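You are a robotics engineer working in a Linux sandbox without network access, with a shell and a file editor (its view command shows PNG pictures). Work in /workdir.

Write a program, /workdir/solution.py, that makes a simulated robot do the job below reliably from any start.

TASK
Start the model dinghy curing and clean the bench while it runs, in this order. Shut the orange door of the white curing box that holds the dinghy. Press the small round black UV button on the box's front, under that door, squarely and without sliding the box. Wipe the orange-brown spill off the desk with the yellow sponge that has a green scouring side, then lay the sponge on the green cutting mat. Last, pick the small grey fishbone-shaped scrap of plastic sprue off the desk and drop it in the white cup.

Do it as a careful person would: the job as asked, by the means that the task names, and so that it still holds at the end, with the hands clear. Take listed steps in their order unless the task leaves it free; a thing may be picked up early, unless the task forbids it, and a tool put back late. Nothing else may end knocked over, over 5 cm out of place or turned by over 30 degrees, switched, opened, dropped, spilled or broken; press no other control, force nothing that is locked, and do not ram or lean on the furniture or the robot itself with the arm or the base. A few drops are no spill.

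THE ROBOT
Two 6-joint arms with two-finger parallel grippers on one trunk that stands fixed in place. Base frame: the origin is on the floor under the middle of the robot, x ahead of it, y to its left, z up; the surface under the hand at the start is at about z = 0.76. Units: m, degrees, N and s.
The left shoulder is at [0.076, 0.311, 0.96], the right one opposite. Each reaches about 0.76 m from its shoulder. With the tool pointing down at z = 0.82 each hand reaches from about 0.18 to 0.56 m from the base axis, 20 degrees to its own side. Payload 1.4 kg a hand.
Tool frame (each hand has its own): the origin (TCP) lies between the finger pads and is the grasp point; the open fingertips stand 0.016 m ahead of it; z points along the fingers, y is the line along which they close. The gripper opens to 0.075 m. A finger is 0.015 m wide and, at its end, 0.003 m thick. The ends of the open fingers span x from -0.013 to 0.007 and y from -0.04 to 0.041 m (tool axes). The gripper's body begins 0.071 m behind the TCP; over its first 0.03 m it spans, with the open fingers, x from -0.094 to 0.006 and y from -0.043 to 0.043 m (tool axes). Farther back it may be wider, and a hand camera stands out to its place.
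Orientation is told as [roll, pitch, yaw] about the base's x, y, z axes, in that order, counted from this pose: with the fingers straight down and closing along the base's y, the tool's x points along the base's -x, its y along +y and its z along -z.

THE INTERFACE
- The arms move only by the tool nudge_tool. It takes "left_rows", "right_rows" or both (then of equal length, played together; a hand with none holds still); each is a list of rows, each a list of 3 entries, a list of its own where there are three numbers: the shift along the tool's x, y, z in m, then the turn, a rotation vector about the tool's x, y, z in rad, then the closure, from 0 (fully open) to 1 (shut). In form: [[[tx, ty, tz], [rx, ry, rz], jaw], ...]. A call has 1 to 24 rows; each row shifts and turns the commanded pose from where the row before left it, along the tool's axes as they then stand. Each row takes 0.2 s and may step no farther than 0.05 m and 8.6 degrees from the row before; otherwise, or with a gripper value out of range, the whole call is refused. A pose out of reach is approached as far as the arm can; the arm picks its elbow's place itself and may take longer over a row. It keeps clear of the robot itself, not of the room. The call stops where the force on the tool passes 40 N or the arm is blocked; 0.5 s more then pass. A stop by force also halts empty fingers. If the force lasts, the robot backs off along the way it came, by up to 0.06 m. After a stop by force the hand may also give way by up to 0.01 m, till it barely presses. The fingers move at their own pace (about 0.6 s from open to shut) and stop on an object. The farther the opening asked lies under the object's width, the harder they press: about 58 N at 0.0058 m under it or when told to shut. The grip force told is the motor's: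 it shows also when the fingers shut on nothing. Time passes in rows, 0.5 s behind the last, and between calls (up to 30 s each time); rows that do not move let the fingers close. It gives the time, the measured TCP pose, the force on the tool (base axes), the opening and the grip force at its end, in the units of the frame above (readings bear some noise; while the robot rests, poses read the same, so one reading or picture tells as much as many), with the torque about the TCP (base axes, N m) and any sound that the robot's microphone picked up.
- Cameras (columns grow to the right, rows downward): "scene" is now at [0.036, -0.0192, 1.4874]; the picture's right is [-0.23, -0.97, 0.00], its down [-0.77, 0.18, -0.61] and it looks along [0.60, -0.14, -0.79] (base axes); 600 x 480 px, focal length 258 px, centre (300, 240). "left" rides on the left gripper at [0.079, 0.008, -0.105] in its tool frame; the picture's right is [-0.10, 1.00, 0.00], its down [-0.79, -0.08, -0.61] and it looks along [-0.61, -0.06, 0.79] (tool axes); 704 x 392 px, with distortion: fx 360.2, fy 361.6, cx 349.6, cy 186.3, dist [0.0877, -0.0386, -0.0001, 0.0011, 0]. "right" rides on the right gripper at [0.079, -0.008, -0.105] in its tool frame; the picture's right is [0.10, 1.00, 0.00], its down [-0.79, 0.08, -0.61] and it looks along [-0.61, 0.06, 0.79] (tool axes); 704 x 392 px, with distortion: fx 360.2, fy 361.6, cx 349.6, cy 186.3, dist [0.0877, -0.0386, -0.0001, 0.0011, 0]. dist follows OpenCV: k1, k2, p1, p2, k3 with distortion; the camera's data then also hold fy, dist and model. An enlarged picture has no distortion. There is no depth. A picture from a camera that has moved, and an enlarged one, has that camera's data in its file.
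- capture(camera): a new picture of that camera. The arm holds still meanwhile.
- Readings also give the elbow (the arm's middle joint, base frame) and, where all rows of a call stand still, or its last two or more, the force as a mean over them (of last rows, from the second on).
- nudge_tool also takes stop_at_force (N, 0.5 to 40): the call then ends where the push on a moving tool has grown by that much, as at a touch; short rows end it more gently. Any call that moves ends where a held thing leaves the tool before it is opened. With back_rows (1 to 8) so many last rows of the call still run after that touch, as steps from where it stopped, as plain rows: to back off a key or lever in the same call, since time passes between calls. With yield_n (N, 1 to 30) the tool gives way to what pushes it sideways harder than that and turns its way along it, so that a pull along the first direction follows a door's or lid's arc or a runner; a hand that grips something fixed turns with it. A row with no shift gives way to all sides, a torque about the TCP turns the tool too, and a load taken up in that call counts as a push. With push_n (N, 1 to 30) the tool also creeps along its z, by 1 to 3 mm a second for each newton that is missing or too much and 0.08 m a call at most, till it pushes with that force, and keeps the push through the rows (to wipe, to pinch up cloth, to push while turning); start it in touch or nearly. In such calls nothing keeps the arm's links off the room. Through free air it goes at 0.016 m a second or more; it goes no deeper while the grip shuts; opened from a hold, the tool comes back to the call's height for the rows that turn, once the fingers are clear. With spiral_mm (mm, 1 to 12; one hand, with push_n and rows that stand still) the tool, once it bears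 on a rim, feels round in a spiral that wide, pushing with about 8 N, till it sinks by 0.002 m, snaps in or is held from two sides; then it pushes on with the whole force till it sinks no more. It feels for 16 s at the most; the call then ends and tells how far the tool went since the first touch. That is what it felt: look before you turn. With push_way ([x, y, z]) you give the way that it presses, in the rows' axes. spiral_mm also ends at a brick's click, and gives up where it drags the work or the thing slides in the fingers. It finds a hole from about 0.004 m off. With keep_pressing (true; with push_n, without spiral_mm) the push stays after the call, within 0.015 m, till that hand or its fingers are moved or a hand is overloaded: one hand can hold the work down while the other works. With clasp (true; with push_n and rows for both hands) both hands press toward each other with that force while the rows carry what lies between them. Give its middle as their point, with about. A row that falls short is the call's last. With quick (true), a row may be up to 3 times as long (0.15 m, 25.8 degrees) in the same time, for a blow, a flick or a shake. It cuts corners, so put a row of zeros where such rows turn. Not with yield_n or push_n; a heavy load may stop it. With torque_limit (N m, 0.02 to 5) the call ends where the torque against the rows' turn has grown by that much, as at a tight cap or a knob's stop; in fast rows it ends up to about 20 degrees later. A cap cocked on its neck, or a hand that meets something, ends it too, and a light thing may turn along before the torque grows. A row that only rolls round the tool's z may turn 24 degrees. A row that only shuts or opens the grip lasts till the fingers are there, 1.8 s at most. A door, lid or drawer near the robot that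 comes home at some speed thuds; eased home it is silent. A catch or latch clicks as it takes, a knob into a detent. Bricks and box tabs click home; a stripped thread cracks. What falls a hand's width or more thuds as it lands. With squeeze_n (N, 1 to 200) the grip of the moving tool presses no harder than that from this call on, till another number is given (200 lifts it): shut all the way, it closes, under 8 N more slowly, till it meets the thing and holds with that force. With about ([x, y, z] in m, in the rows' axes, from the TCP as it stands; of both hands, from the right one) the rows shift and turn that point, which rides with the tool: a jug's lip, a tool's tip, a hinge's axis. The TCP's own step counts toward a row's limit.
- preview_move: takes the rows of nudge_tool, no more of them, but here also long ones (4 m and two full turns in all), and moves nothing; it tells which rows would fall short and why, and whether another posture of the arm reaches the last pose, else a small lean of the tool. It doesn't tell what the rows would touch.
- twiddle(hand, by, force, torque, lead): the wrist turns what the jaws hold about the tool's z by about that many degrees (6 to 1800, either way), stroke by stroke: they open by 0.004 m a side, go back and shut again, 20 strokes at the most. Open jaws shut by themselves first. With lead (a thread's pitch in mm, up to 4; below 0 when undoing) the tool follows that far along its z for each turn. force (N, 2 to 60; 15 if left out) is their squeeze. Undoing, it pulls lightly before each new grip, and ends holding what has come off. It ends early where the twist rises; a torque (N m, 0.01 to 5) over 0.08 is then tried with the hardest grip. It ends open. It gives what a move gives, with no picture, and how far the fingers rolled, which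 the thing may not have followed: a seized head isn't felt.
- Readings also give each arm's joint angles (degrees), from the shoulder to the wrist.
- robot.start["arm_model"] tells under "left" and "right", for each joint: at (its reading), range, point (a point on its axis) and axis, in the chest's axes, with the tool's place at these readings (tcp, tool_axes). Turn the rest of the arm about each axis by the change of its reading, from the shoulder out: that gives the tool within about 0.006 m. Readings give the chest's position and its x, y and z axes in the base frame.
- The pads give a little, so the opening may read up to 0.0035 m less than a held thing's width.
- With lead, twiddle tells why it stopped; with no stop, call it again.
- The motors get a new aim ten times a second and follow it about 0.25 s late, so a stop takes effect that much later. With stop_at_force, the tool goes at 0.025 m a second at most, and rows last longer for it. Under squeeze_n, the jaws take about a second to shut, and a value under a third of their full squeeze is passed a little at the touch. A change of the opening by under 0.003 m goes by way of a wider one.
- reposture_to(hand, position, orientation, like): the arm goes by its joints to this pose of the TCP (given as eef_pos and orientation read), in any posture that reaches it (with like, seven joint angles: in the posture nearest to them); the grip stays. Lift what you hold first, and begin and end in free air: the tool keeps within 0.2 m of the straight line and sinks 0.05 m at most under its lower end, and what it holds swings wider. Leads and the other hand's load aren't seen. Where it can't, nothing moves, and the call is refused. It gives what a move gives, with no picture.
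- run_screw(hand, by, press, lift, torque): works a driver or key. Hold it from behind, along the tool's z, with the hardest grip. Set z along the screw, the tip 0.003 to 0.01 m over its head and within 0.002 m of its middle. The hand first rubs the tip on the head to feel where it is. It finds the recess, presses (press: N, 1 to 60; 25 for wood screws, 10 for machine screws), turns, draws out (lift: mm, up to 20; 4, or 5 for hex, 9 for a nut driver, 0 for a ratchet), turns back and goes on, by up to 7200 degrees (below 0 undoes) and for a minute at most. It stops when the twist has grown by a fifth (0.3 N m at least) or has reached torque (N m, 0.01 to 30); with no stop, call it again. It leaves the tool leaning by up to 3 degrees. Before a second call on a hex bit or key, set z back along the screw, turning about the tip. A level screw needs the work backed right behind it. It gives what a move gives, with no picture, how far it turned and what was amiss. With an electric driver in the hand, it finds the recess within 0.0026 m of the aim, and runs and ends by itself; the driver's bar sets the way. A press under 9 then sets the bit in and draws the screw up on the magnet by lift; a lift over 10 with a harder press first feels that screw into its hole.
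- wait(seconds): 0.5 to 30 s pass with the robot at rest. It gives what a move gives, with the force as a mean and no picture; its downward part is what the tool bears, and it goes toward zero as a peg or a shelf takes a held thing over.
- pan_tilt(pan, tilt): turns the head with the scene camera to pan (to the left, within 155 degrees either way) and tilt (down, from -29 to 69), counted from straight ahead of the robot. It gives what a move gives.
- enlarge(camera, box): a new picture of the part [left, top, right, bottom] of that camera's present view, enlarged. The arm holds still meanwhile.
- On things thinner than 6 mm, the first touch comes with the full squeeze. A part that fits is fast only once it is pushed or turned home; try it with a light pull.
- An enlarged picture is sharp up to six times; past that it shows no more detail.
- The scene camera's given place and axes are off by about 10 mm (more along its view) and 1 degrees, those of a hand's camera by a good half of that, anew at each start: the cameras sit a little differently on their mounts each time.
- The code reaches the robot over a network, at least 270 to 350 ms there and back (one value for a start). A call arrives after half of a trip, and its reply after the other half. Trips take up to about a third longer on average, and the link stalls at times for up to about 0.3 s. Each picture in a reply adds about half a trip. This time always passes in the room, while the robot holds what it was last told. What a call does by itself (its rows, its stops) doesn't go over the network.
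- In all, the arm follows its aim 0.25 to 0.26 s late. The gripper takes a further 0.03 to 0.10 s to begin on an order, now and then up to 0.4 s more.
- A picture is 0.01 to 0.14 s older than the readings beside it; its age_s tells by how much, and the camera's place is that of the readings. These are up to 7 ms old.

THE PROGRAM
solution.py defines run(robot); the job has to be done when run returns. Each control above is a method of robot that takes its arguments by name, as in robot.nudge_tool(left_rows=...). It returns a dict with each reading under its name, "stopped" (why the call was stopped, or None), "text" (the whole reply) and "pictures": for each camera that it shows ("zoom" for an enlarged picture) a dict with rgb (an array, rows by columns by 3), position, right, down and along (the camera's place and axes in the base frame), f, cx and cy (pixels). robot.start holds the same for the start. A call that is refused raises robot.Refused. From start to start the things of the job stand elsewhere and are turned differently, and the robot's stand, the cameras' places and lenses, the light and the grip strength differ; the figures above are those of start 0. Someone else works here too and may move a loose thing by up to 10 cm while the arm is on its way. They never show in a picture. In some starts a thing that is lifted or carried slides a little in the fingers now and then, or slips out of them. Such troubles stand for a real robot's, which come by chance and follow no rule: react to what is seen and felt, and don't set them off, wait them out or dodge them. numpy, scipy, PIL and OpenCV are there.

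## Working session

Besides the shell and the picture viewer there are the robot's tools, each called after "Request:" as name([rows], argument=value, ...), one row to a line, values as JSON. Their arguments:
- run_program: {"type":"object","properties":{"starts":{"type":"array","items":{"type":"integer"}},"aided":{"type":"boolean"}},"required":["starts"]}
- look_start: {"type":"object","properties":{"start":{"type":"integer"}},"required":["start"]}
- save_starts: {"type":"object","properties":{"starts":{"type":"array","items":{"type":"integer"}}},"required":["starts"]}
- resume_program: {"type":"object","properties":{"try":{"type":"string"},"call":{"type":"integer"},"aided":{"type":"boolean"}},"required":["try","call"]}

Start 0 reads:
time_s: 0.0
left_eef_pos: [0.2584, 0.4706, 1.0107]
left_orientation: [0.6, 0.0, 0.2]
left_force: [0.1, -0.2, 0.3]
left_torque: [0.04, -0.02, 0.0]
left_finger_gap: 0.0751
left_grasp_force: 0.1
left_joint angles: [-34.9, 5.3, 0.0, 92.1, 82.3, 90.5, -34.6]
left_elbow: [0.0954, 0.3249, 1.2253]
right_eef_pos: [0.3003, -0.1443, 1.0114]
right_orientation: [0.4, 0.1, 0.1]
right_force: [1.1, -1.1, -0.6]
right_torque: [-0.02, 0.01, -0.01]
right_finger_gap: 0.0751
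right_grasp_force: 0.0
right_joint angles: [28.6, 11.7, 0.0, 84.5, 83.7, 89.6, 28.4]
right_elbow: [0.1252, -0.2631, 1.2148]
chest position: [0.0001, 0.0, 0.96]
chest axes: [[1.0, -0.0002, 0.0], [0.0002, 1.0, 0.0], [0.0, 0.0, 1.0]]
head pan, tilt: [-13.1, 52.1]
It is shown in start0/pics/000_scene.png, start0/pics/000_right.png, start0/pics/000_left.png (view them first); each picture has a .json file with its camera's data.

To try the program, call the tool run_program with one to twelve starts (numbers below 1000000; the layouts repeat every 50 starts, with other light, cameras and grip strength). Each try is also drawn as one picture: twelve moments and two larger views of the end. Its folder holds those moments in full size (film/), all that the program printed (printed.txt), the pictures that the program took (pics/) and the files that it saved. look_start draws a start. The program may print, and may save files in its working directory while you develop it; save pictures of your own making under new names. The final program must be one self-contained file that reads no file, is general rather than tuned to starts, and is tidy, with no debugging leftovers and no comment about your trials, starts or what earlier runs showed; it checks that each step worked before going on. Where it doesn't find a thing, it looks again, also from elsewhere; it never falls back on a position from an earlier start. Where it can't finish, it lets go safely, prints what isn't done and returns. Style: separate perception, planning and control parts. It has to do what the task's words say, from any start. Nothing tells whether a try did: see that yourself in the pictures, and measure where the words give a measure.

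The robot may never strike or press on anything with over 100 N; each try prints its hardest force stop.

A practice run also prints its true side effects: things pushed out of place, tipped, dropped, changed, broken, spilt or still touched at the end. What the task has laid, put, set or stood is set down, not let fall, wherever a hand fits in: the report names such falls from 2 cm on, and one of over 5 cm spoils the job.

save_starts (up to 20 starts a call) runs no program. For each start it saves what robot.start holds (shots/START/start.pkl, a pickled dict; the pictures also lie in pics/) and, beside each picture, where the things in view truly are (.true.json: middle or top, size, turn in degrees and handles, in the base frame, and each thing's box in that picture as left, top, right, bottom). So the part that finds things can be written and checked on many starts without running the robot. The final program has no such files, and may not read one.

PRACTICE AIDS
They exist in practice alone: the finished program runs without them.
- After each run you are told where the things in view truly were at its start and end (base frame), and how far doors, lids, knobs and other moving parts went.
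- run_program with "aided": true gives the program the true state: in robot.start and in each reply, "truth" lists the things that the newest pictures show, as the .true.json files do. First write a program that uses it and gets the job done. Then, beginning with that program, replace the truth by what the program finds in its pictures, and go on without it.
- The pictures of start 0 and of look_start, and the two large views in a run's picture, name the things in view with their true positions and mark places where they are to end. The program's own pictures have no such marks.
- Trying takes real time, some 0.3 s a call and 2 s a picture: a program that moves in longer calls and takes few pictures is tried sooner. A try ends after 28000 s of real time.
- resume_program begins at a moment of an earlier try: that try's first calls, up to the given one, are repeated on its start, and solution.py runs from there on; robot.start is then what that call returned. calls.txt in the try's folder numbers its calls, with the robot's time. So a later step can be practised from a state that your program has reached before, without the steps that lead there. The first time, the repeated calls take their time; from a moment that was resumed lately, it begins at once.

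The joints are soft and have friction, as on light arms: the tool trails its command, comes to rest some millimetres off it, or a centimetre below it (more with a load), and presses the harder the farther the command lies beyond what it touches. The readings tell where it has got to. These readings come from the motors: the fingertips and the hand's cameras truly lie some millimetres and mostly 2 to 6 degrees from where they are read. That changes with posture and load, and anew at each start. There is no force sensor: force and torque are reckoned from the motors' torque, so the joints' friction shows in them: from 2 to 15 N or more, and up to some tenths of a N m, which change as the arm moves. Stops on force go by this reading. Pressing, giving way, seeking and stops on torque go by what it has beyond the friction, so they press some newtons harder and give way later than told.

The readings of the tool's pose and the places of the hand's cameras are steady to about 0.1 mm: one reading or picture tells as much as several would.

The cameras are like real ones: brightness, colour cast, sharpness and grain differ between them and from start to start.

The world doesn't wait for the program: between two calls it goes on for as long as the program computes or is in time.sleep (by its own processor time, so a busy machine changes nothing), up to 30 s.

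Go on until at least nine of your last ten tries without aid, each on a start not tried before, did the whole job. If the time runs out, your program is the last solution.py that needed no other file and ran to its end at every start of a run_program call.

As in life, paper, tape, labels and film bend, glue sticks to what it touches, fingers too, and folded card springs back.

```bash
cd /workdir; ls -laR . | head -50; cat start0/pics/*.json; nproc; free -g; python3 -c "import cv2, scipy, numpy; print(cv2.__version__, scipy.__version__, numpy.__version__)"; pip list 2>/dev/null
```

```text
.:
total 16
drwxr-xr-x  4 agent agent 4096 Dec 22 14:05 .
drwxr-xr-x 22 root  root  4096 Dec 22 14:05 ..
drwxr-xr-x  2 agent agent 4096 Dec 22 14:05 pics
drwxr-xr-x  3 agent agent 4096 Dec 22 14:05 start0

./pics:
total 8
drwxr-xr-x 2 agent agent 4096 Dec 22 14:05 .
drwxr-xr-x 4 agent agent 4096 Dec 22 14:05 ..

./start0:
total 12
drwxr-xr-x 3 agent agent 4096 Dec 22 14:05 .
drwxr-xr-x 4 agent agent 4096 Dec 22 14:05 ..
drwxr-xr-x 2 agent agent 4096 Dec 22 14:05 pics

./start0/pics:
total 1080
drwxr-xr-x 2 agent agent   4096 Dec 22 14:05 .
drwxr-xr-x 3 agent agent   4096 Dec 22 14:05 ..
-rw-r--r-- 1 agent agent    277 Jan  1  1970 000_left.json
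-rw-r--r-- 1 agent agent 307080 Jan  1  1970 000_left.png
-rw-r--r-- 1 agent agent    277 Jan  1  1970 000_right.json
-rw-r--r-- 1 agent agent 359118 Jan  1  1970 000_right.png
-rw-r--r-- 1 agent agent    199 Jan  1  1970 000_scene.json
-rw-r--r-- 1 agent agent 413960 Jan  1  1970 000_scene.png
{"position": [0.1795, 0.4771, 1.1134], "right": [0.0933, 0.9956, 0.011], "down": [0.7869, -0.0805, 0.6119], "along": [0.6101, -0.0485, -0.7909], "f": 360.2, "cx": 349.6, "cy": 186.3, "fy": 361.6, "dist": [0.0877, -0.0386, -0.0001, 0.0011, 0], "model": "radial", "age_s": 0.026}{"position": [0.2213, -0.152, 1.1168], "right": [-0.1004, 0.9949, 0.0084], "down": [0.7871, 0.0742, 0.6123], "along": [0.6086, 0.0681, -0.7905], "f": 360.2, "cx": 349.6, "cy": 186.3, "fy": 361.6, "dist": [0.0877, -0.0386, -0.0001, 0.0011, 0], "model": "radial", "age_s": 0.037}{"position": [0.036, -0.0192, 1.4874], "right": [-0.2274, -0.9738, 0.0], "down": [-0.7684, 0.1795, -0.6143], "along": [0.5982, -0.1397, -0.7891], "f": 258.3, "cx": 300.0, "cy": 240.0, "age_s": 0.041}2
               total        used        free      shared  buff/cache   available
Mem:               3           0           3           0           0           3
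Swap:              0           0           0
4.12.0 1.16.1 2.3.5
```

View /workdir/start0/pics/000_scene.png

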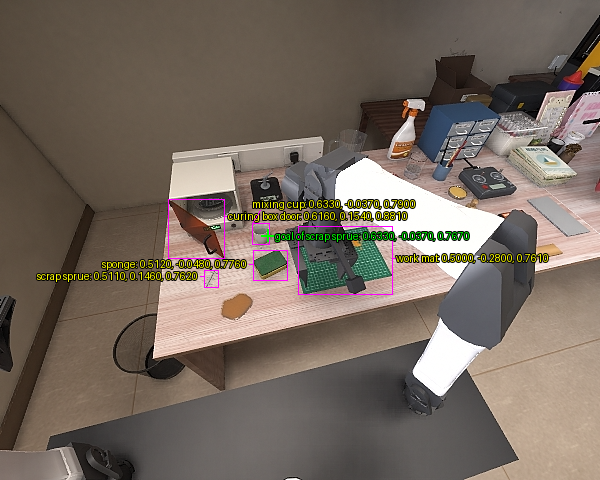

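View /workdir/start0/pics/000_right.png

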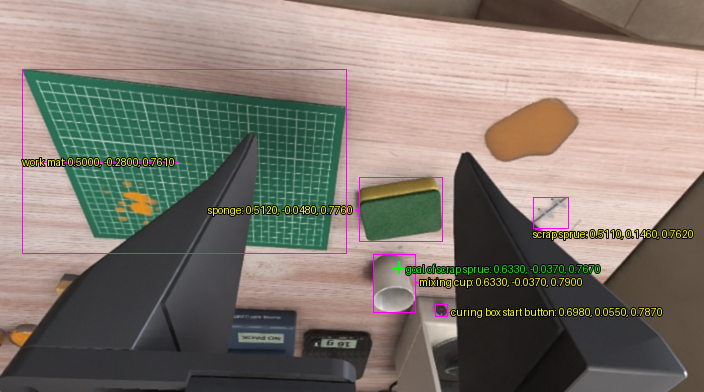

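View /workdir/start0/pics/000_left.png

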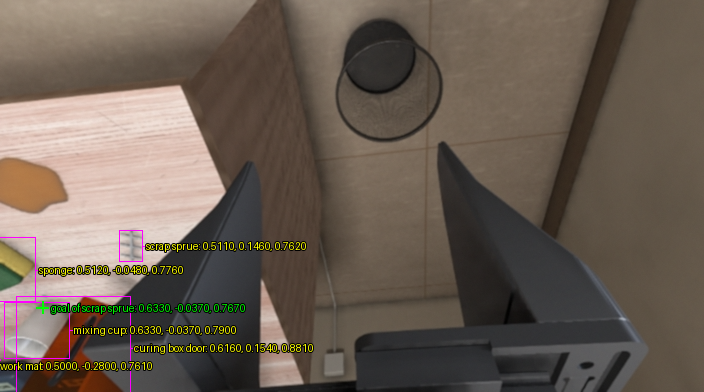

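Request:
save_starts(starts=[0,1,2,3,4,5,6,7,8,9,10,11,12,13,14,15,16,17,18,19])

```text
shots/0: start.pkl, pics/000_scene.true.json, pics/000_right.true.json, pics/000_left.true.json
shots/1: start.pkl, pics/000_scene.true.json, pics/000_right.true.json, pics/000_left.true.json
shots/2: start.pkl, pics/000_scene.true.json, pics/000_right.true.json, pics/000_left.true.json
shots/3: start.pkl, pics/000_scene.true.json, pics/000_right.true.json, pics/000_left.true.json
shots/4: start.pkl, pics/000_scene.true.json, pics/000_right.true.json, pics/000_left.true.json
shots/5: start.pkl, pics/000_scene.true.json, pics/000_right.true.json, pics/000_left.true.json
shots/6: start.pkl, pics/000_scene.true.json, pics/000_right.true.json, pics/000_left.true.json
shots/7: start.pkl, pics/000_scene.true.json, pics/000_right.true.json, pics/000_left.true.json
shots/8: start.pkl, pics/000_scene.true.json, pics/000_right.true.json, pics/000_left.true.json
shots/9: start.pkl, pics/000_scene.true.json, pics/000_right.true.json, pics/000_left.true.json
shots/10: start.pkl, pics/000_scene.true.json, pics/000_right.true.json, pics/000_left.true.json
shots/11: start.pkl, pics/000_scene.true.json, pics/000_right.true.json, pics/000_left.true.json
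shots/12: start.pkl, pics/000_scene.true.json, pics/000_right.true.json, pics/000_left.true.json
shots/13: start.pkl, pics/000_scene.true.json, pics/000_right.true.json, pics/000_left.true.json
shots/14: start.pkl, pics/000_scene.true.json, pics/000_right.true.json, pics/000_left.true.json
shots/15: start.pkl, pics/000_scene.true.json, pics/000_right.true.json, pics/000_left.true.json
shots/16: start.pkl, pics/000_scene.true.json, pics/000_right.true.json, pics/000_left.true.json
shots/17: start.pkl, pics/000_scene.true.json, pics/000_right.true.json, pics/000_left.true.json
shots/18: start.pkl, pics/000_scene.true.json, pics/000_right.true.json, pics/000_left.true.json
shots/19: start.pkl, pics/000_scene.true.json, pics/000_right.true.json, pics/000_left.true.json
```

Request:
look_start(start=1)

```text
time_s: 0.0
left_eef_pos: [0.221, 0.5025, 1.01]
left_orientation: [0.7, 0.1, 0.1]
left_force: [0.0, 0.4, 0.7]
left_torque: [0.06, -0.04, -0.03]
left_finger_gap: 0.0752
left_grasp_force: 0.0
left_joint angles: [-44.3, 3.4, 0.0, 94.3, 81.9, 90.6, -44.2]
left_elbow: [0.0867, 0.3262, 1.2224]
right_eef_pos: [0.2692, -0.038, 1.0118]
right_orientation: [0.4, 0.2, 0.1]
right_force: [0.5, -0.8, 0.1]
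right_torque: [0.03, -0.03, -0.01]
right_finger_gap: 0.0751
right_grasp_force: 0.1
right_joint angles: [45.8, 21.3, 0.0, 71.9, 86.6, 89.6, 45.7]
right_elbow: [0.1406, -0.2164, 1.2071]
chest position: [-0.0001, -0.0, 0.9599]
chest axes: [[1.0, 0.0, 0.0], [0.0, 1.0, 0.0], [0.0, 0.0, 1.0]]
head pan, tilt: [4.6, 52.0]
pictures: runs/002_start1/pics/000_scene.png, runs/002_start1/pics/000_right.png, runs/002_start1/pics/000_left.png
```

```bash
cd /workdir; cat shots/0/pics/*.true.json; python3 -c "
import pickle
d=pickle.load(open('shots/0/start.pkl','rb'))
for k,v in d.items():
    if k=='pictures':
        for c,p in v.items(): print(c,{a:(b if a!='rgb' else b.shape) for a,b in p.items()})
    else: print(k,repr(v))
"
```

```text
{"time_s": 0.0, "things": [{"name": "curing box door", "centre": [0.616, 0.154, 0.881], "handles": [[0.541, 0.128, 0.88]], "moves": "turns", "axis": [0.0, 0.0, -1.0], "pivot": [0.697, 0.221, 0.86], "now": 50.0, "shut_open": [0.0, 110.0], "box": [16, 296, 130, 398]}, {"name": "curing box start button", "centre": [0.698, 0.055, 0.787], "handles": [[0.696, 0.055, 0.787]], "moves": "slides", "axis": [1.0, 0.0, 0.0], "now": -0.0, "shut_open": [0.0, 0.002]}, {"name": "sponge", "centre": [0.512, -0.048, 0.776], "corners": [[0.554, -0.081, 0.763], [0.527, 0.004, 0.763], [0.47, -0.015, 0.763], [0.497, -0.1, 0.777]], "top_z": 0.792, "box": [-30, 237, 35, 301]}, {"name": "scrap sprue", "centre": [0.511, 0.146, 0.762], "size": [0.06, 0.026, 0.004], "yaw": 154.0, "tilt": 2, "foot_top_z": [0.76, 0.764], "box": [119, 230, 142, 261]}, {"name": "mixing cup", "centre": [0.633, -0.037, 0.79], "size": [0.056, 0.053, 0.06], "yaw": -126.0, "tilt": 0, "foot_top_z": [0.76, 0.82], "box": [4, 302, 69, 358]}, {"name": "work mat", "centre": [0.5, -0.28, 0.761], "size": [0.3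, 0.22, 0.003], "yaw": -90.0, "tilt": 0, "foot_top_z": [0.76, 0.763], "box": [-30, 300, -15, 310]}]}{"time_s": 0.0, "things": [{"name": "curing box door", "centre": [0.616, 0.154, 0.881], "handles": [[0.541, 0.128, 0.88]], "moves": "turns", "axis": [0.0, 0.0, -1.0], "pivot": [0.697, 0.221, 0.86], "now": 50.0, "shut_open": [0.0, 110.0]}, {"name": "curing box start button", "centre": [0.698, 0.055, 0.787], "handles": [[0.696, 0.055, 0.787]], "moves": "slides", "axis": [1.0, 0.0, 0.0], "now": -0.0, "shut_open": [0.0, 0.002], "box": [435, 304, 447, 316]}, {"name": "sponge", "centre": [0.512, -0.048, 0.776], "corners": [[0.554, -0.081, 0.763], [0.527, 0.004, 0.763], [0.47, -0.015, 0.763], [0.497, -0.1, 0.777]], "top_z": 0.792, "box": [359, 177, 442, 241]}, {"name": "scrap sprue", "centre": [0.511, 0.146, 0.762], "size": [0.06, 0.026, 0.004], "yaw": 154.0, "tilt": 2, "foot_top_z": [0.76, 0.764], "box": [533, 197, 568, 228]}, {"name": "mixing cup", "centre": [0.633, -0.037, 0.79], "size": [0.056, 0.053, 0.06], "yaw": -126.0, "tilt": 0, "foot_top_z": [0.76, 0.82], "box": [373, 254, 415, 312]}, {"name": "work mat", "centre": [0.5, -0.28, 0.761], "size": [0.3, 0.22, 0.003], "yaw": -90.0, "tilt": 0, "foot_top_z": [0.76, 0.763], "box": [22, 69, 346, 253]}]}{"time_s": 0.0, "things": [{"name": "curing box door", "centre": [0.616, 0.154, 0.881], "handles": [[0.541, 0.128, 0.88]], "moves": "turns", "axis": [0.0, 0.0, -1.0], "pivot": [0.697, 0.221, 0.86], "now": 50.0, "shut_open": [0.0, 110.0], "box": [168, 199, 224, 258]}, {"name": "curing box start button", "centre": [0.698, 0.055, 0.787], "handles": [[0.696, 0.055, 0.787]], "moves": "slides", "axis": [1.0, 0.0, 0.0], "now": -0.0, "shut_open": [0.0, 0.002]}, {"name": "sponge", "centre": [0.512, -0.048, 0.776], "corners": [[0.554, -0.081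, 0.763], [0.527, 0.004, 0.763], [0.47, -0.015, 0.763], [0.497, -0.1, 0.777]], "top_z": 0.792, "box": [253, 250, 287, 280]}, {"name": "scrap sprue", "centre": [0.511, 0.146, 0.762], "size": [0.06, 0.026, 0.004], "yaw": 154.0, "tilt": 2, "foot_top_z": [0.76, 0.764], "box": [204, 270, 218, 287]}, {"name": "mixing cup", "centre": [0.633, -0.037, 0.79], "size": [0.056, 0.053, 0.06], "yaw": -126.0, "tilt": 0, "foot_top_z": [0.76, 0.82], "box": [252, 223, 269, 244]}, {"name": "work mat", "centre": [0.5, -0.28, 0.761], "size": [0.3, 0.22, 0.003], "yaw": -90.0, "tilt": 0, "foot_top_z": [0.76, 0.763], "box": [298, 226, 392, 294]}]}stopped None
text 'time_s: 0.0\nleft_eef_pos: [0.2584, 0.4706, 1.0107]\nleft_orientation: [0.6, 0.0, 0.2]\nleft_force: [0.1, -0.2, 0.3]\nleft_torque: [0.04, -0.02, 0.0]\nleft_finger_gap: 0.0751\nleft_grasp_force: 0.1\nleft_joint angles: [-34.9, 5.3, 0.0, 92.1, 82.3, 90.5, -34.6]\nleft_elbow: [0.0954, 0.3249, 1.2253]\nright_eef_pos: [0.3003, -0.1443, 1.0114]\nright_orientation: [0.4, 0.1, 0.1]\nright_force: [1.1, -1.1, -0.6]\nright_torque: [-0.02, 0.01, -0.01]\nright_finger_gap: 0.0751\nright_grasp_force: 0.0\nright_joint angles: [28.6, 11.7, 0.0, 84.5, 83.7, 89.6, 28.4]\nright_elbow: [0.1252, -0.2631, 1.2148]\nchest position: [0.0001, 0.0, 0.96]\nchest axes: [[1.0, -0.0002, 0.0], [0.0002, 1.0, 0.0], [0.0, 0.0, 1.0]]\nhead pan, tilt: [-13.1, 52.1]'
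time_s 0.0
left_eef_pos [0.2584, 0.4706, 1.0107]
left_orientation [0.6, 0.0, 0.2]
left_force [0.1, -0.2, 0.3]
left_torque [0.04, -0.02, 0.0]
left_finger_gap 0.0751
left_grasp_force 0.1
left_joint angles [-34.9, 5.3, 0.0, 92.1, 82.3, 90.5, -34.6]
left_elbow [0.0954, 0.3249, 1.2253]
right_eef_pos [0.3003, -0.1443, 1.0114]
right_orientation [0.4, 0.1, 0.1]
right_force [1.1, -1.1, -0.6]
right_torque [-0.02, 0.01, -0.01]
right_finger_gap 0.0751
right_grasp_force 0.0
right_joint angles [28.6, 11.7, 0.0, 84.5, 83.7, 89.6, 28.4]
right_elbow [0.1252, -0.2631, 1.2148]
chest position [0.0001, 0.0, 0.96]
chest axes [[1.0, -0.0002, 0.0], [0.0002, 1.0, 0.0], [0.0, 0.0, 1.0]]
head pan, tilt [-13.1, 52.1]
scene {'position': array([ 0.036 , -0.0192,  1.4874]), 'right': array([-0.2274, -0.9738,  0.    ]), 'down': array([-0.7684,  0.1795, -0.6143]), 'along': array([ 0.5982, -0.1397, -0.7891]), 'f': 258.3, 'cx': 300.0, 'cy': 240.0, 'age_s': 0.041, 'rgb': (480, 600, 3)}
right {'position': array([ 0.2213, -0.152 ,  1.1168]), 'right': array([-0.1004,  0.9949,  0.0084]), 'down': array([0.7871, 0.0742, 0.6123]), 'along': array([ 0.6086,  0.0681, -0.7905]), 'f': 360.2, 'cx': 349.6, 'cy': 186.3, 'fy': 361.6, 'dist': array([ 0.0877, -0.0386, -0.0001,  0.0011,  0.    ]), 'model': 'radial', 'age_s': 0.037, 'rgb': (392, 704, 3)}
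left {'position': array([0.1795, 0.4771, 1.1134]), 'right': array([0.0933, 0.9956, 0.011 ]), 'down': array([ 0.7869, -0.0805,  0.6119]), 'along': array([ 0.6101, -0.0485, -0.7909]), 'f': 360.2, 'cx': 349.6, 'cy': 186.3, 'fy': 361.6, 'dist': array([ 0.0877, -0.0386, -0.0001,  0.0011,  0.    ]), 'model': 'radial', 'age_s': 0.026, 'rgb': (392, 704, 3)}
arm_model {'left': {'at': [-34.87, 5.28, 0.0, 92.07, 82.34, 90.46, -34.65], 'range': [[-148.0, 173.0], [-88.0, 118.0], [0.0, 0.0], [2.0, 175.0], [-88.0, 88.0], [2.0, 178.0], [-118.0, 118.0]], 'point': [[0.06, 0.3, -0.0409], [0.0764, 0.3114, 0.0], [0.0764, 0.3114, 0.0], [0.0963, 0.3253, 0.2629], [0.302, 0.4686, 0.291], [0.3347, 0.4915, 0.2173], [0.3023, 0.4692, 0.1817]], 'axis': [[0.0, 0.0, -1.0], [-0.5718, 0.8204, 0.0], [0.0, 0.0, 0.0], [-0.5718, 0.8204, 0.0], [-0.5718, 0.8204, 0.0], [0.8204, 0.5718, 0.0055], [0.0001, -0.0097, 1.0]], 'slides': [False, False, False, False, False, False, False], 'tcp': [0.2583, 0.4703, 0.0508], 'tool_axes': [[-1.0, -0.004, 0.0001], [-0.004, 0.9999, 0.0097], [-0.0001, 0.0097, -1.0]]}, 'right': {'at': [28.57, 11.73, 0.0, 84.47, 83.68, 89.61, 28.41], 'range': [[-148.0, 173.0], [-88.0, 118.0], [0.0, 0.0], [2.0, 175.0], [-88.0, 88.0], [2.0, 178.0], [-118.0, 118.0]], 'point': [[0.06, -0.3, -0.0409], [0.0776, -0.2904, 0.0], [0.0776, -0.2904, 0.0], [0.1247, -0.2648, 0.2585], [0.3443, -0.1452, 0.2917], [0.3791, -0.1262, 0.2178], [0.3444, -0.1449, 0.1824]], 'axis': [[0.0, 0.0, 1.0], [-0.4782, 0.8783, 0.0], [0.0, 0.0, 0.0], [-0.4782, 0.8783, 0.0], [-0.4782, 0.8783, 0.0], [-0.8783, -0.4782, -0.0021], [-0.0013, 0.0069, -1.0]], 'slides': [False, False, False, False, False, False, False], 'tcp': [0.3002, -0.1441, 0.0514], 'tool_axes': [[-1.0, -0.0028, 0.0013], [-0.0027, 1.0, 0.0069], [-0.0013, 0.0069, -1.0]]}}
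```

View /workdir/runs/002_start1/pics/000_scene.png

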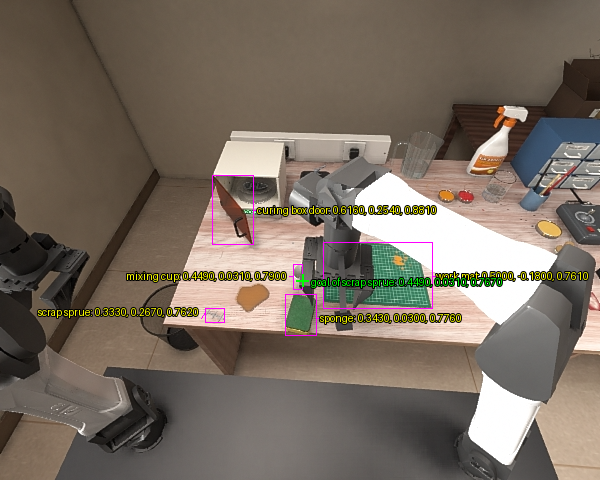

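Request:
save_starts(starts=[20,21,22,23,24,25,26,27,28,29,30,31,32,33,34,35,36,37,38,39])

```text
shots/20: start.pkl, pics/000_scene.true.json, pics/000_right.true.json, pics/000_left.true.json
shots/21: start.pkl, pics/000_scene.true.json, pics/000_right.true.json, pics/000_left.true.json
shots/22: start.pkl, pics/000_scene.true.json, pics/000_right.true.json, pics/000_left.true.json
shots/23: start.pkl, pics/000_scene.true.json, pics/000_right.true.json, pics/000_left.true.json
shots/24: start.pkl, pics/000_scene.true.json, pics/000_right.true.json, pics/000_left.true.json
shots/25: start.pkl, pics/000_scene.true.json, pics/000_right.true.json, pics/000_left.true.json
shots/26: start.pkl, pics/000_scene.true.json, pics/000_right.true.json, pics/000_left.true.json
shots/27: start.pkl, pics/000_scene.true.json, pics/000_right.true.json, pics/000_left.true.json
shots/28: start.pkl, pics/000_scene.true.json, pics/000_right.true.json, pics/000_left.true.json
shots/29: start.pkl, pics/000_scene.true.json, pics/000_right.true.json, pics/000_left.true.json
shots/30: start.pkl, pics/000_scene.true.json, pics/000_right.true.json, pics/000_left.true.json
shots/31: start.pkl, pics/000_scene.true.json, pics/000_right.true.json, pics/000_left.true.json
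shots/32: start.pkl, pics/000_scene.true.json, pics/000_right.true.json, pics/000_left.true.json
shots/33: start.pkl, pics/000_scene.true.json, pics/000_right.true.json, pics/000_left.true.json
shots/34: start.pkl, pics/000_scene.true.json, pics/000_right.true.json, pics/000_left.true.json
shots/35: start.pkl, pics/000_scene.true.json, pics/000_right.true.json, pics/000_left.true.json
shots/36: start.pkl, pics/000_scene.true.json, pics/000_right.true.json, pics/000_left.true.json
shots/37: start.pkl, pics/000_scene.true.json, pics/000_right.true.json, pics/000_left.true.json
shots/38: start.pkl, pics/000_scene.true.json, pics/000_right.true.json, pics/000_left.true.json
shots/39: start.pkl, pics/000_scene.true.json, pics/000_right.true.json, pics/000_left.true.json
```

```bash
cd /workdir; mkdir -p dev; cat > dev/tab.py <<'E'
import json,pickle,glob
for s in range(40):
    T={}
    for c in ['scene','right','left']:
        for t in json.load(open(f'shots/{s}/pics/000_{c}.true.json'))['things']: T[t['name']]=t
    d=pickle.load(open(f'shots/{s}/start.pkl','rb'))
    g=lambda n,k: T.get(n,{}).get(k)
    print(s,'piv',g('curing box door','pivot'),g('curing box door','now'),'btn',g('curing box start button','centre'),g('curing box start button','axis'),'spg',g('sponge','centre')[:2],'spr',g('scrap sprue','centre')[:2],g('scrap sprue','yaw'),'cup',g('mixing cup','centre')[:2],'mat',g('work mat','centre')[:2],g('work mat','yaw'), set(T)-{'curing box door','curing box start button','sponge','scrap sprue','mixing cup','work mat'})
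for s in range(40):
    d=pickle.load(open(f'shots/{s}/start.pkl','rb'))
    print(s,d['left_eef_pos'],d['right_eef_pos'],d['head pan, tilt'],d['pictures']['scene']['f'],d['pictures']['scene']['position'],d['pictures']['right']['f'])
E
python3 dev/tab.py
python3 - <<'E'
import pickle,numpy as np,cv2
for k in range(4):
    ims=[]
    for s in range(k*10,k*10+9):
        d=pickle.load(open(f'shots/{s}/start.pkl','rb'))
        im=d['pictures']['scene']['rgb'][100:380,100:460].copy()
        im=cv2.resize(im,None,fx=1.7,fy=1.7,interpolation=cv2.INTER_CUBIC)
        cv2.putText(im,str(s),(5,20),0,0.7,(255,255,0),2)
        ims.append(im)
    M=np.vstack([np.hstack(ims[i*3:i*3+3]) for i in range(3)])
    cv2.imwrite(f'dev/m{k}.png',M[...,::-1])
E
```

```text
0 piv [0.697, 0.221, 0.86] 50.0 btn [0.698, 0.055, 0.787] [1.0, 0.0, 0.0] spg [0.512, -0.048] spr [0.511, 0.146] 154.0 cup [0.633, -0.037] mat [0.5, -0.28] -90.0 set()
1 piv [0.697, 0.321, 0.86] 50.0 btn None None spg [0.343, 0.03] spr [0.333, 0.267] -109.0 cup [0.449, 0.031] mat [0.5, -0.18] -90.0 set()
2 piv [0.647, 0.271, 0.86] 50.0 btn None None spg [0.418, -0.001] spr [0.302, 0.269] 111.0 cup [0.503, 0.111] mat [0.45, -0.23] -90.0 set()
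3 piv [0.647, 0.271, 0.86] 50.0 btn [0.648, 0.105, 0.787] [1.0, 0.0, 0.0] spg [0.292, 0.013] spr [0.452, 0.167] 32.0 cup [0.511, 0.001] mat [0.45, -0.23] -90.0 set()
4 piv [0.647, 0.271, 0.86] 50.0 btn None None spg [0.288, -0.04] spr [0.504, 0.249] -47.0 cup [0.604, -0.121] mat [0.45, -0.23] -90.0 set()
5 piv [0.697, 0.321, 0.86] 50.0 btn [0.698, 0.155, 0.787] [1.0, 0.0, 0.0] spg [0.482, 0.068] spr [0.435, 0.275] -142.0 cup [0.648, 0.001] mat [0.5, -0.18] -90.0 set()
6 piv [0.647, 0.271, 0.86] 50.0 btn [0.648, 0.105, 0.787] [1.0, 0.0, 0.0] spg [0.425, -0.016] spr [0.326, 0.258] -132.0 cup [0.602, 0.041] mat [0.45, -0.23] -90.0 set()
7 piv [0.597, 0.221, 0.86] 50.0 btn None None spg [0.306, -0.069] spr [0.384, 0.079] -81.0 cup [0.555, -0.099] mat [0.4, -0.28] -90.0 set()
8 piv [0.697, 0.321, 0.86] 50.0 btn None None spg [0.427, 0.076] spr [0.387, 0.313] -106.0 cup [0.617, 0.124] mat [0.5, -0.18] -90.0 set()
9 piv [0.647, 0.271, 0.86] 50.0 btn [0.648, 0.105, 0.787] [1.0, 0.0, 0.0] spg [0.318, -0.027] spr [0.432, 0.237] 114.0 cup [0.458, 0.029] mat [0.45, -0.23] -90.0 set()
10 piv [0.647, 0.221, 0.86] 50.0 btn None None spg [0.32, -0.076] spr [0.524, 0.194] -16.0 cup [0.448, -0.001] mat [0.45, -0.28] -90.0 set()
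11 piv [0.647, 0.221, 0.86] 50.0 btn [0.648, 0.055, 0.787] [1.0, 0.0, 0.0] spg [0.424, -0.046] spr [0.369, 0.212] -120.0 cup [0.555, -0.082] mat [0.45, -0.28] -90.0 set()
12 piv [0.597, 0.271, 0.86] 50.0 btn None None spg [0.316, -0.017] spr [0.425, 0.202] -11.0 cup [0.577, -0.092] mat [0.4, -0.23] -90.0 set()
13 piv [0.647, 0.321, 0.86] 50.0 btn [0.648, 0.155, 0.787] [1.0, 0.0, 0.0] spg [0.367, 0.036] spr [0.492, 0.293] -112.0 cup [0.47, 0.015] mat [0.45, -0.18] -90.0 set()
14 piv [0.647, 0.271, 0.86] 50.0 btn None None spg [0.482, 0.039] spr [0.418, 0.261] -44.0 cup [0.604, -0.101] mat [0.45, -0.23] -90.0 set()
15 piv [0.647, 0.321, 0.86] 50.0 btn None None spg [0.321, 0.019] spr [0.524, 0.278] 6.0 cup [0.48, 0.091] mat [0.45, -0.18] -90.0 set()
16 piv [0.647, 0.221, 0.86] 50.0 btn [0.648, 0.055, 0.787] [1.0, 0.0, 0.0] spg [0.429, -0.08] spr [0.451, 0.088] 99.0 cup [0.603, -0.09] mat [0.45, -0.28] -90.0 set()
17 piv [0.597, 0.321, 0.86] 50.0 btn None None spg [0.254, 0.049] spr [0.234, 0.274] -22.0 cup [0.564, -0.035] mat [0.4, -0.18] -90.0 {'resin dinghy', 'curing box'}
18 piv [0.647, 0.321, 0.86] 50.0 btn [0.648, 0.155, 0.787] [1.0, 0.0, 0.0] spg [0.402, 0.044] spr [0.353, 0.308] 2.0 cup [0.569, 0.1] mat [0.45, -0.18] -90.0 set()
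19 piv [0.647, 0.271, 0.86] 50.0 btn [0.648, 0.105, 0.787] [1.0, 0.0, 0.0] spg [0.415, -0.03] spr [0.505, 0.217] -153.0 cup [0.462, 0.096] mat [0.45, -0.23] -90.0 set()
20 piv [0.647, 0.271, 0.86] 50.0 btn [0.648, 0.105, 0.787] [1.0, 0.0, 0.0] spg [0.374, -0.019] spr [0.32, 0.266] -177.0 cup [0.58, 0.004] mat [0.45, -0.23] -90.0 set()
21 piv [0.697, 0.271, 0.86] 50.0 btn [0.698, 0.105, 0.787] [1.0, 0.0, 0.0] spg [0.426, -0.007] spr [0.564, 0.21] -25.0 cup [0.614, 0.048] mat [0.5, -0.23] -90.0 set()
22 piv [0.597, 0.271, 0.86] 50.0 btn None None spg [0.242, -0.036] spr [0.265, 0.238] -145.0 cup [0.573, -0.035] mat [0.4, -0.23] -90.0 set()
23 piv [0.647, 0.321, 0.86] 50.0 btn [0.648, 0.155, 0.787] [1.0, 0.0, 0.0] spg [0.3, 0.039] spr [0.494, 0.297] 136.0 cup [0.62, 0.024] mat [0.45, -0.18] -90.0 set()
24 piv [0.697, 0.321, 0.86] 50.0 btn None None spg [0.384, 0.039] spr [0.441, 0.319] -80.0 cup [0.688, -0.016] mat [0.5, -0.18] -90.0 set()
25 piv [0.697, 0.271, 0.86] 50.0 btn None None spg [0.365, 0.005] spr [0.526, 0.243] 82.0 cup [0.642, 0.1] mat [0.5, -0.23] -90.0 set()
26 piv [0.597, 0.221, 0.86] 50.0 btn [0.598, 0.055, 0.787] [1.0, 0.0, 0.0] spg [0.255, -0.05] spr [0.384, 0.167] 81.0 cup [0.489, 0.042] mat [0.4, -0.28] -90.0 set()
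27 piv [0.647, 0.221, 0.86] 50.0 btn [0.648, 0.055, 0.787] [1.0, 0.0, 0.0] spg [0.286, -0.048] spr [0.47, 0.214] 151.0 cup [0.463, 0.046] mat [0.45, -0.28] -90.0 set()
28 piv [0.647, 0.321, 0.86] 50.0 btn None None spg [0.394, 0.035] spr [0.446, 0.252] -176.0 cup [0.582, 0.056] mat [0.45, -0.18] -90.0 set()
29 piv [0.647, 0.271, 0.86] 50.0 btn None None spg [0.407, -0.009] spr [0.46, 0.168] 178.0 cup [0.545, -0.008] mat [0.45, -0.23] -90.0 set()
30 piv [0.597, 0.271, 0.86] 50.0 btn [0.598, 0.105, 0.787] [1.0, 0.0, 0.0] spg [0.369, -0.005] spr [0.401, 0.201] -134.0 cup [0.585, -0.098] mat [0.4, -0.23] -90.0 set()
31 piv [0.647, 0.271, 0.86] 50.0 btn [0.648, 0.105, 0.787] [1.0, 0.0, 0.0] spg [0.291, -0.018] spr [0.305, 0.24] 117.0 cup [0.462, 0.075] mat [0.45, -0.23] -90.0 set()
32 piv [0.647, 0.271, 0.86] 50.0 btn [0.648, 0.105, 0.787] [1.0, 0.0, 0.0] spg [0.412, 0.02] spr [0.49, 0.231] 150.0 cup [0.621, -0.072] mat [0.45, -0.23] -90.0 set()
33 piv [0.697, 0.321, 0.86] 50.0 btn None None spg [0.405, 0.079] spr [0.416, 0.287] -158.0 cup [0.582, 0.087] mat [0.5, -0.18] -90.0 set()
34 piv [0.597, 0.271, 0.86] 50.0 btn None None spg [0.261, -0.024] spr [0.439, 0.243] 140.0 cup [0.463, 0.07] mat [0.4, -0.23] -90.0 set()
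35 piv [0.647, 0.271, 0.86] 50.0 btn [0.648, 0.105, 0.787] [1.0, 0.0, 0.0] spg [0.422, -0.01] spr [0.385, 0.218] 145.0 cup [0.559, 0.048] mat [0.45, -0.23] -90.0 set()
36 piv [0.697, 0.271, 0.86] 50.0 btn [0.698, 0.105, 0.787] [1.0, 0.0, 0.0] spg [0.377, 0.009] spr [0.505, 0.243] -117.0 cup [0.475, 0.019] mat [0.5, -0.23] -90.0 set()
37 piv [0.647, 0.271, 0.86] 50.0 btn [0.648, 0.105, 0.787] [1.0, 0.0, 0.0] spg [0.359, 0.029] spr [0.382, 0.218] -156.0 cup [0.6, -0.07] mat [0.45, -0.23] -90.0 set()
38 piv [0.647, 0.271, 0.86] 50.0 btn [0.648, 0.105, 0.787] [1.0, 0.0, 0.0] spg [0.392, 0.004] spr [0.299, 0.245] -86.0 cup [0.622, 0.01] mat [0.45, -0.23] -90.0 set()
39 piv [0.647, 0.221, 0.86] 50.0 btn None None spg [0.383, -0.072] spr [0.32, 0.2] 146.0 cup [0.594, 0.024] mat [0.45, -0.28] -90.0 set()
0 [0.2584, 0.4706, 1.0107] [0.3003, -0.1443, 1.0114] [-13.1, 52.1] 258.3 [ 0.036  -0.0192  1.4874] 360.2
1 [0.221, 0.5025, 1.01] [0.2692, -0.038, 1.0118] [4.6, 52.0] 283.2 [0.0382 0.0067 1.4876] 360.2
2 [0.3085, 0.2412, 1.0105] [0.2631, -0.069, 1.012] [7.5, 54.8] 235.8 [0.0344 0.0106 1.4836] 360.2
3 [0.2405, 0.4892, 1.0086] [0.2665, -0.0526, 1.0124] [4.7, 53.4] 295.5 [0.0365 0.0068 1.4856] 360.2
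4 [0.3253, 0.2244, 1.0116] [0.2568, -0.0927, 1.0115] [4.8, 53.4] 252.0 [0.0364 0.0069 1.4856] 360.2
5 [0.3086, 0.2472, 1.0114] [0.2718, -0.0307, 1.0121] [-4.8, 46.3] 241.2 [ 0.0443 -0.0075  1.4963] 360.2
6 [0.3259, 0.2219, 1.0115] [0.2659, -0.0559, 1.0117] [-8.1, 62.2] 283.7 [ 0.0244 -0.01    1.4737] 360.2
7 [0.2637, 0.4646, 1.0098] [0.2543, -0.097, 1.0116] [-15.5, 62.8] 239.1 [ 0.0216 -0.0188  1.4729] 360.2
8 [0.2114, 0.5005, 1.0327] [0.2641, -0.067, 1.0126] [-0.8, 46.6] 260.0 [ 4.4400e-02 -1.2000e-03  1.4958e+00] 360.2
9 [0.2773, 0.1878, 1.0116] [0.2562, -0.0956, 1.0114] [0.4, 58.7] 299.1 [2.9900e-02 5.0000e-04 1.4781e+00] 360.2
10 [0.2875, 0.1696, 1.0114] [0.2998, -0.1443, 1.0111] [-3.4, 56.0] 268.8 [ 0.0333 -0.0047  1.4818] 360.2
11 [0.2541, 0.4688, 1.0099] [0.2546, -0.0965, 1.0122] [-15.7, 49.3] 240.7 [ 0.0382 -0.0236  1.4916] 360.2
12 [0.2427, 0.486, 1.0108] [0.253, -0.1029, 1.0117] [-9.6, 52.5] 273.5 [ 0.0367 -0.014   1.4869] 360.2
13 [0.3075, 0.2484, 1.011] [0.272, -0.0306, 1.0125] [12.7, 51.4] 277.0 [0.037  0.0188 1.4885] 360.2
14 [0.2401, 0.4879, 1.0103] [0.2556, -0.0983, 1.0118] [-5.2, 47.0] 297.5 [ 0.0436 -0.0082  1.4951] 360.2
15 [0.2195, 0.5077, 1.0113] [0.2702, -0.0268, 1.0118] [5.4, 49.8] 261.3 [0.0406 0.0082 1.4909] 360.2
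16 [0.2613, 0.4622, 1.0078] [0.2586, -0.087, 1.012] [-1.4, 58.9] 305.6 [ 0.0297 -0.0017  1.478 ] 360.2
17 [0.3002, 0.2572, 1.0112] [0.2688, -0.0383, 1.0123] [7.6, 56.4] 262.9 [0.0323 0.0105 1.4812] 360.2
18 [0.3087, 0.2475, 1.0114] [0.269, -0.0391, 1.0123] [-1.9, 56.1] 301.3 [ 0.0333 -0.0027  1.4817] 360.2
19 [0.3401, 0.2563, 1.0118] [0.2592, -0.0879, 1.0117] [-12.6, 57.7] 234.5 [ 0.0295 -0.0169  1.4796] 360.2
20 [0.2809, 0.1799, 1.012] [0.2669, -0.0485, 1.0114] [-1.6, 51.0] 270.5 [ 0.0396 -0.0024  1.4891] 360.2
21 [0.2395, 0.4873, 1.0105] [0.2675, -0.0583, 1.0119] [4.0, 51.3] 295.1 [0.039  0.006  1.4887] 360.2
22 [0.2368, 0.4902, 1.0108] [0.2688, -0.0494, 1.0126] [-8.4, 56.1] 291.9 [ 0.0324 -0.0116  1.4817] 360.2
23 [0.2196, 0.5037, 1.0104] [0.2707, -0.0237, 1.0121] [3.8, 61.1] 294.9 [0.0265 0.0048 1.4751] 360.2
24 [0.224, 0.5009, 1.0092] [0.2642, -0.0714, 1.0116] [-1.6, 46.6] 241.1 [ 0.0443 -0.0025  1.4958] 360.2
25 [0.236, 0.4915, 1.0103] [0.2658, -0.0589, 1.0121] [-6.2, 57.8] 283.6 [ 0.0308 -0.0084  1.4794] 360.2
26 [0.2518, 0.476, 1.0106] [0.2602, -0.0792, 1.0121] [-14.9, 60.1] 244.2 [ 0.0256 -0.019   1.4765] 360.2
27 [0.2853, 0.1737, 1.0121] [0.26, -0.0851, 1.012] [1.4, 61.5] 265.6 [0.0261 0.0017 1.4746] 360.2
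28 [0.3027, 0.253, 1.0118] [0.2689, -0.0411, 1.0118] [-1.5, 54.3] 239.6 [ 0.0355 -0.0021  1.4842] 360.2
29 [0.2413, 0.4861, 1.0106] [0.2609, -0.0774, 1.0122] [-9.0, 54.6] 281.5 [ 0.0342 -0.0127  1.4838] 360.2
30 [0.2418, 0.4867, 1.0103] [0.2637, -0.0659, 1.0111] [6.7, 65.1] 241.8 [0.0206 0.0078 1.4703] 360.2
31 [0.2324, 0.4942, 1.0106] [0.2687, -0.041, 1.0121] [4.6, 58.6] 301.2 [0.0299 0.0061 1.4784] 360.2
32 [0.3222, 0.2285, 1.0116] [0.2644, -0.0584, 1.0127] [5.7, 48.8] 256.7 [0.0416 0.0087 1.4924] 360.2
33 [0.2172, 0.5033, 1.0112] [0.2715, -0.0377, 1.0122] [7.8, 46.6] 246.5 [0.0435 0.0123 1.4958] 360.2
34 [0.2319, 0.4948, 1.0102] [0.2687, -0.0517, 1.0123] [-1.3, 57.4] 311.2 [ 0.0316 -0.0018  1.4798] 360.2
35 [0.2766, 0.1884, 1.0113] [0.2557, -0.0947, 1.0111] [3.6, 55.2] 306.2 [0.0344 0.0051 1.483 ] 360.2
36 [0.2381, 0.4894, 1.0099] [0.2606, -0.0723, 1.0114] [-2.1, 65.4] 245.5 [ 0.0205 -0.0025  1.4699] 360.2
37 [0.2397, 0.4874, 1.0098] [0.2666, -0.0527, 1.0124] [-4.5, 58.9] 252.6 [ 0.0295 -0.006   1.478 ] 360.2
38 [0.2791, 0.184, 1.0113] [0.259, -0.0882, 1.0118] [3.2, 54.3] 310.6 [0.0354 0.0044 1.4842] 360.2
39 [0.2548, 0.4746, 1.011] [0.2547, -0.101, 1.011] [-10.1, 56.1] 251.0 [ 0.0321 -0.014   1.4818] 360.2
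```

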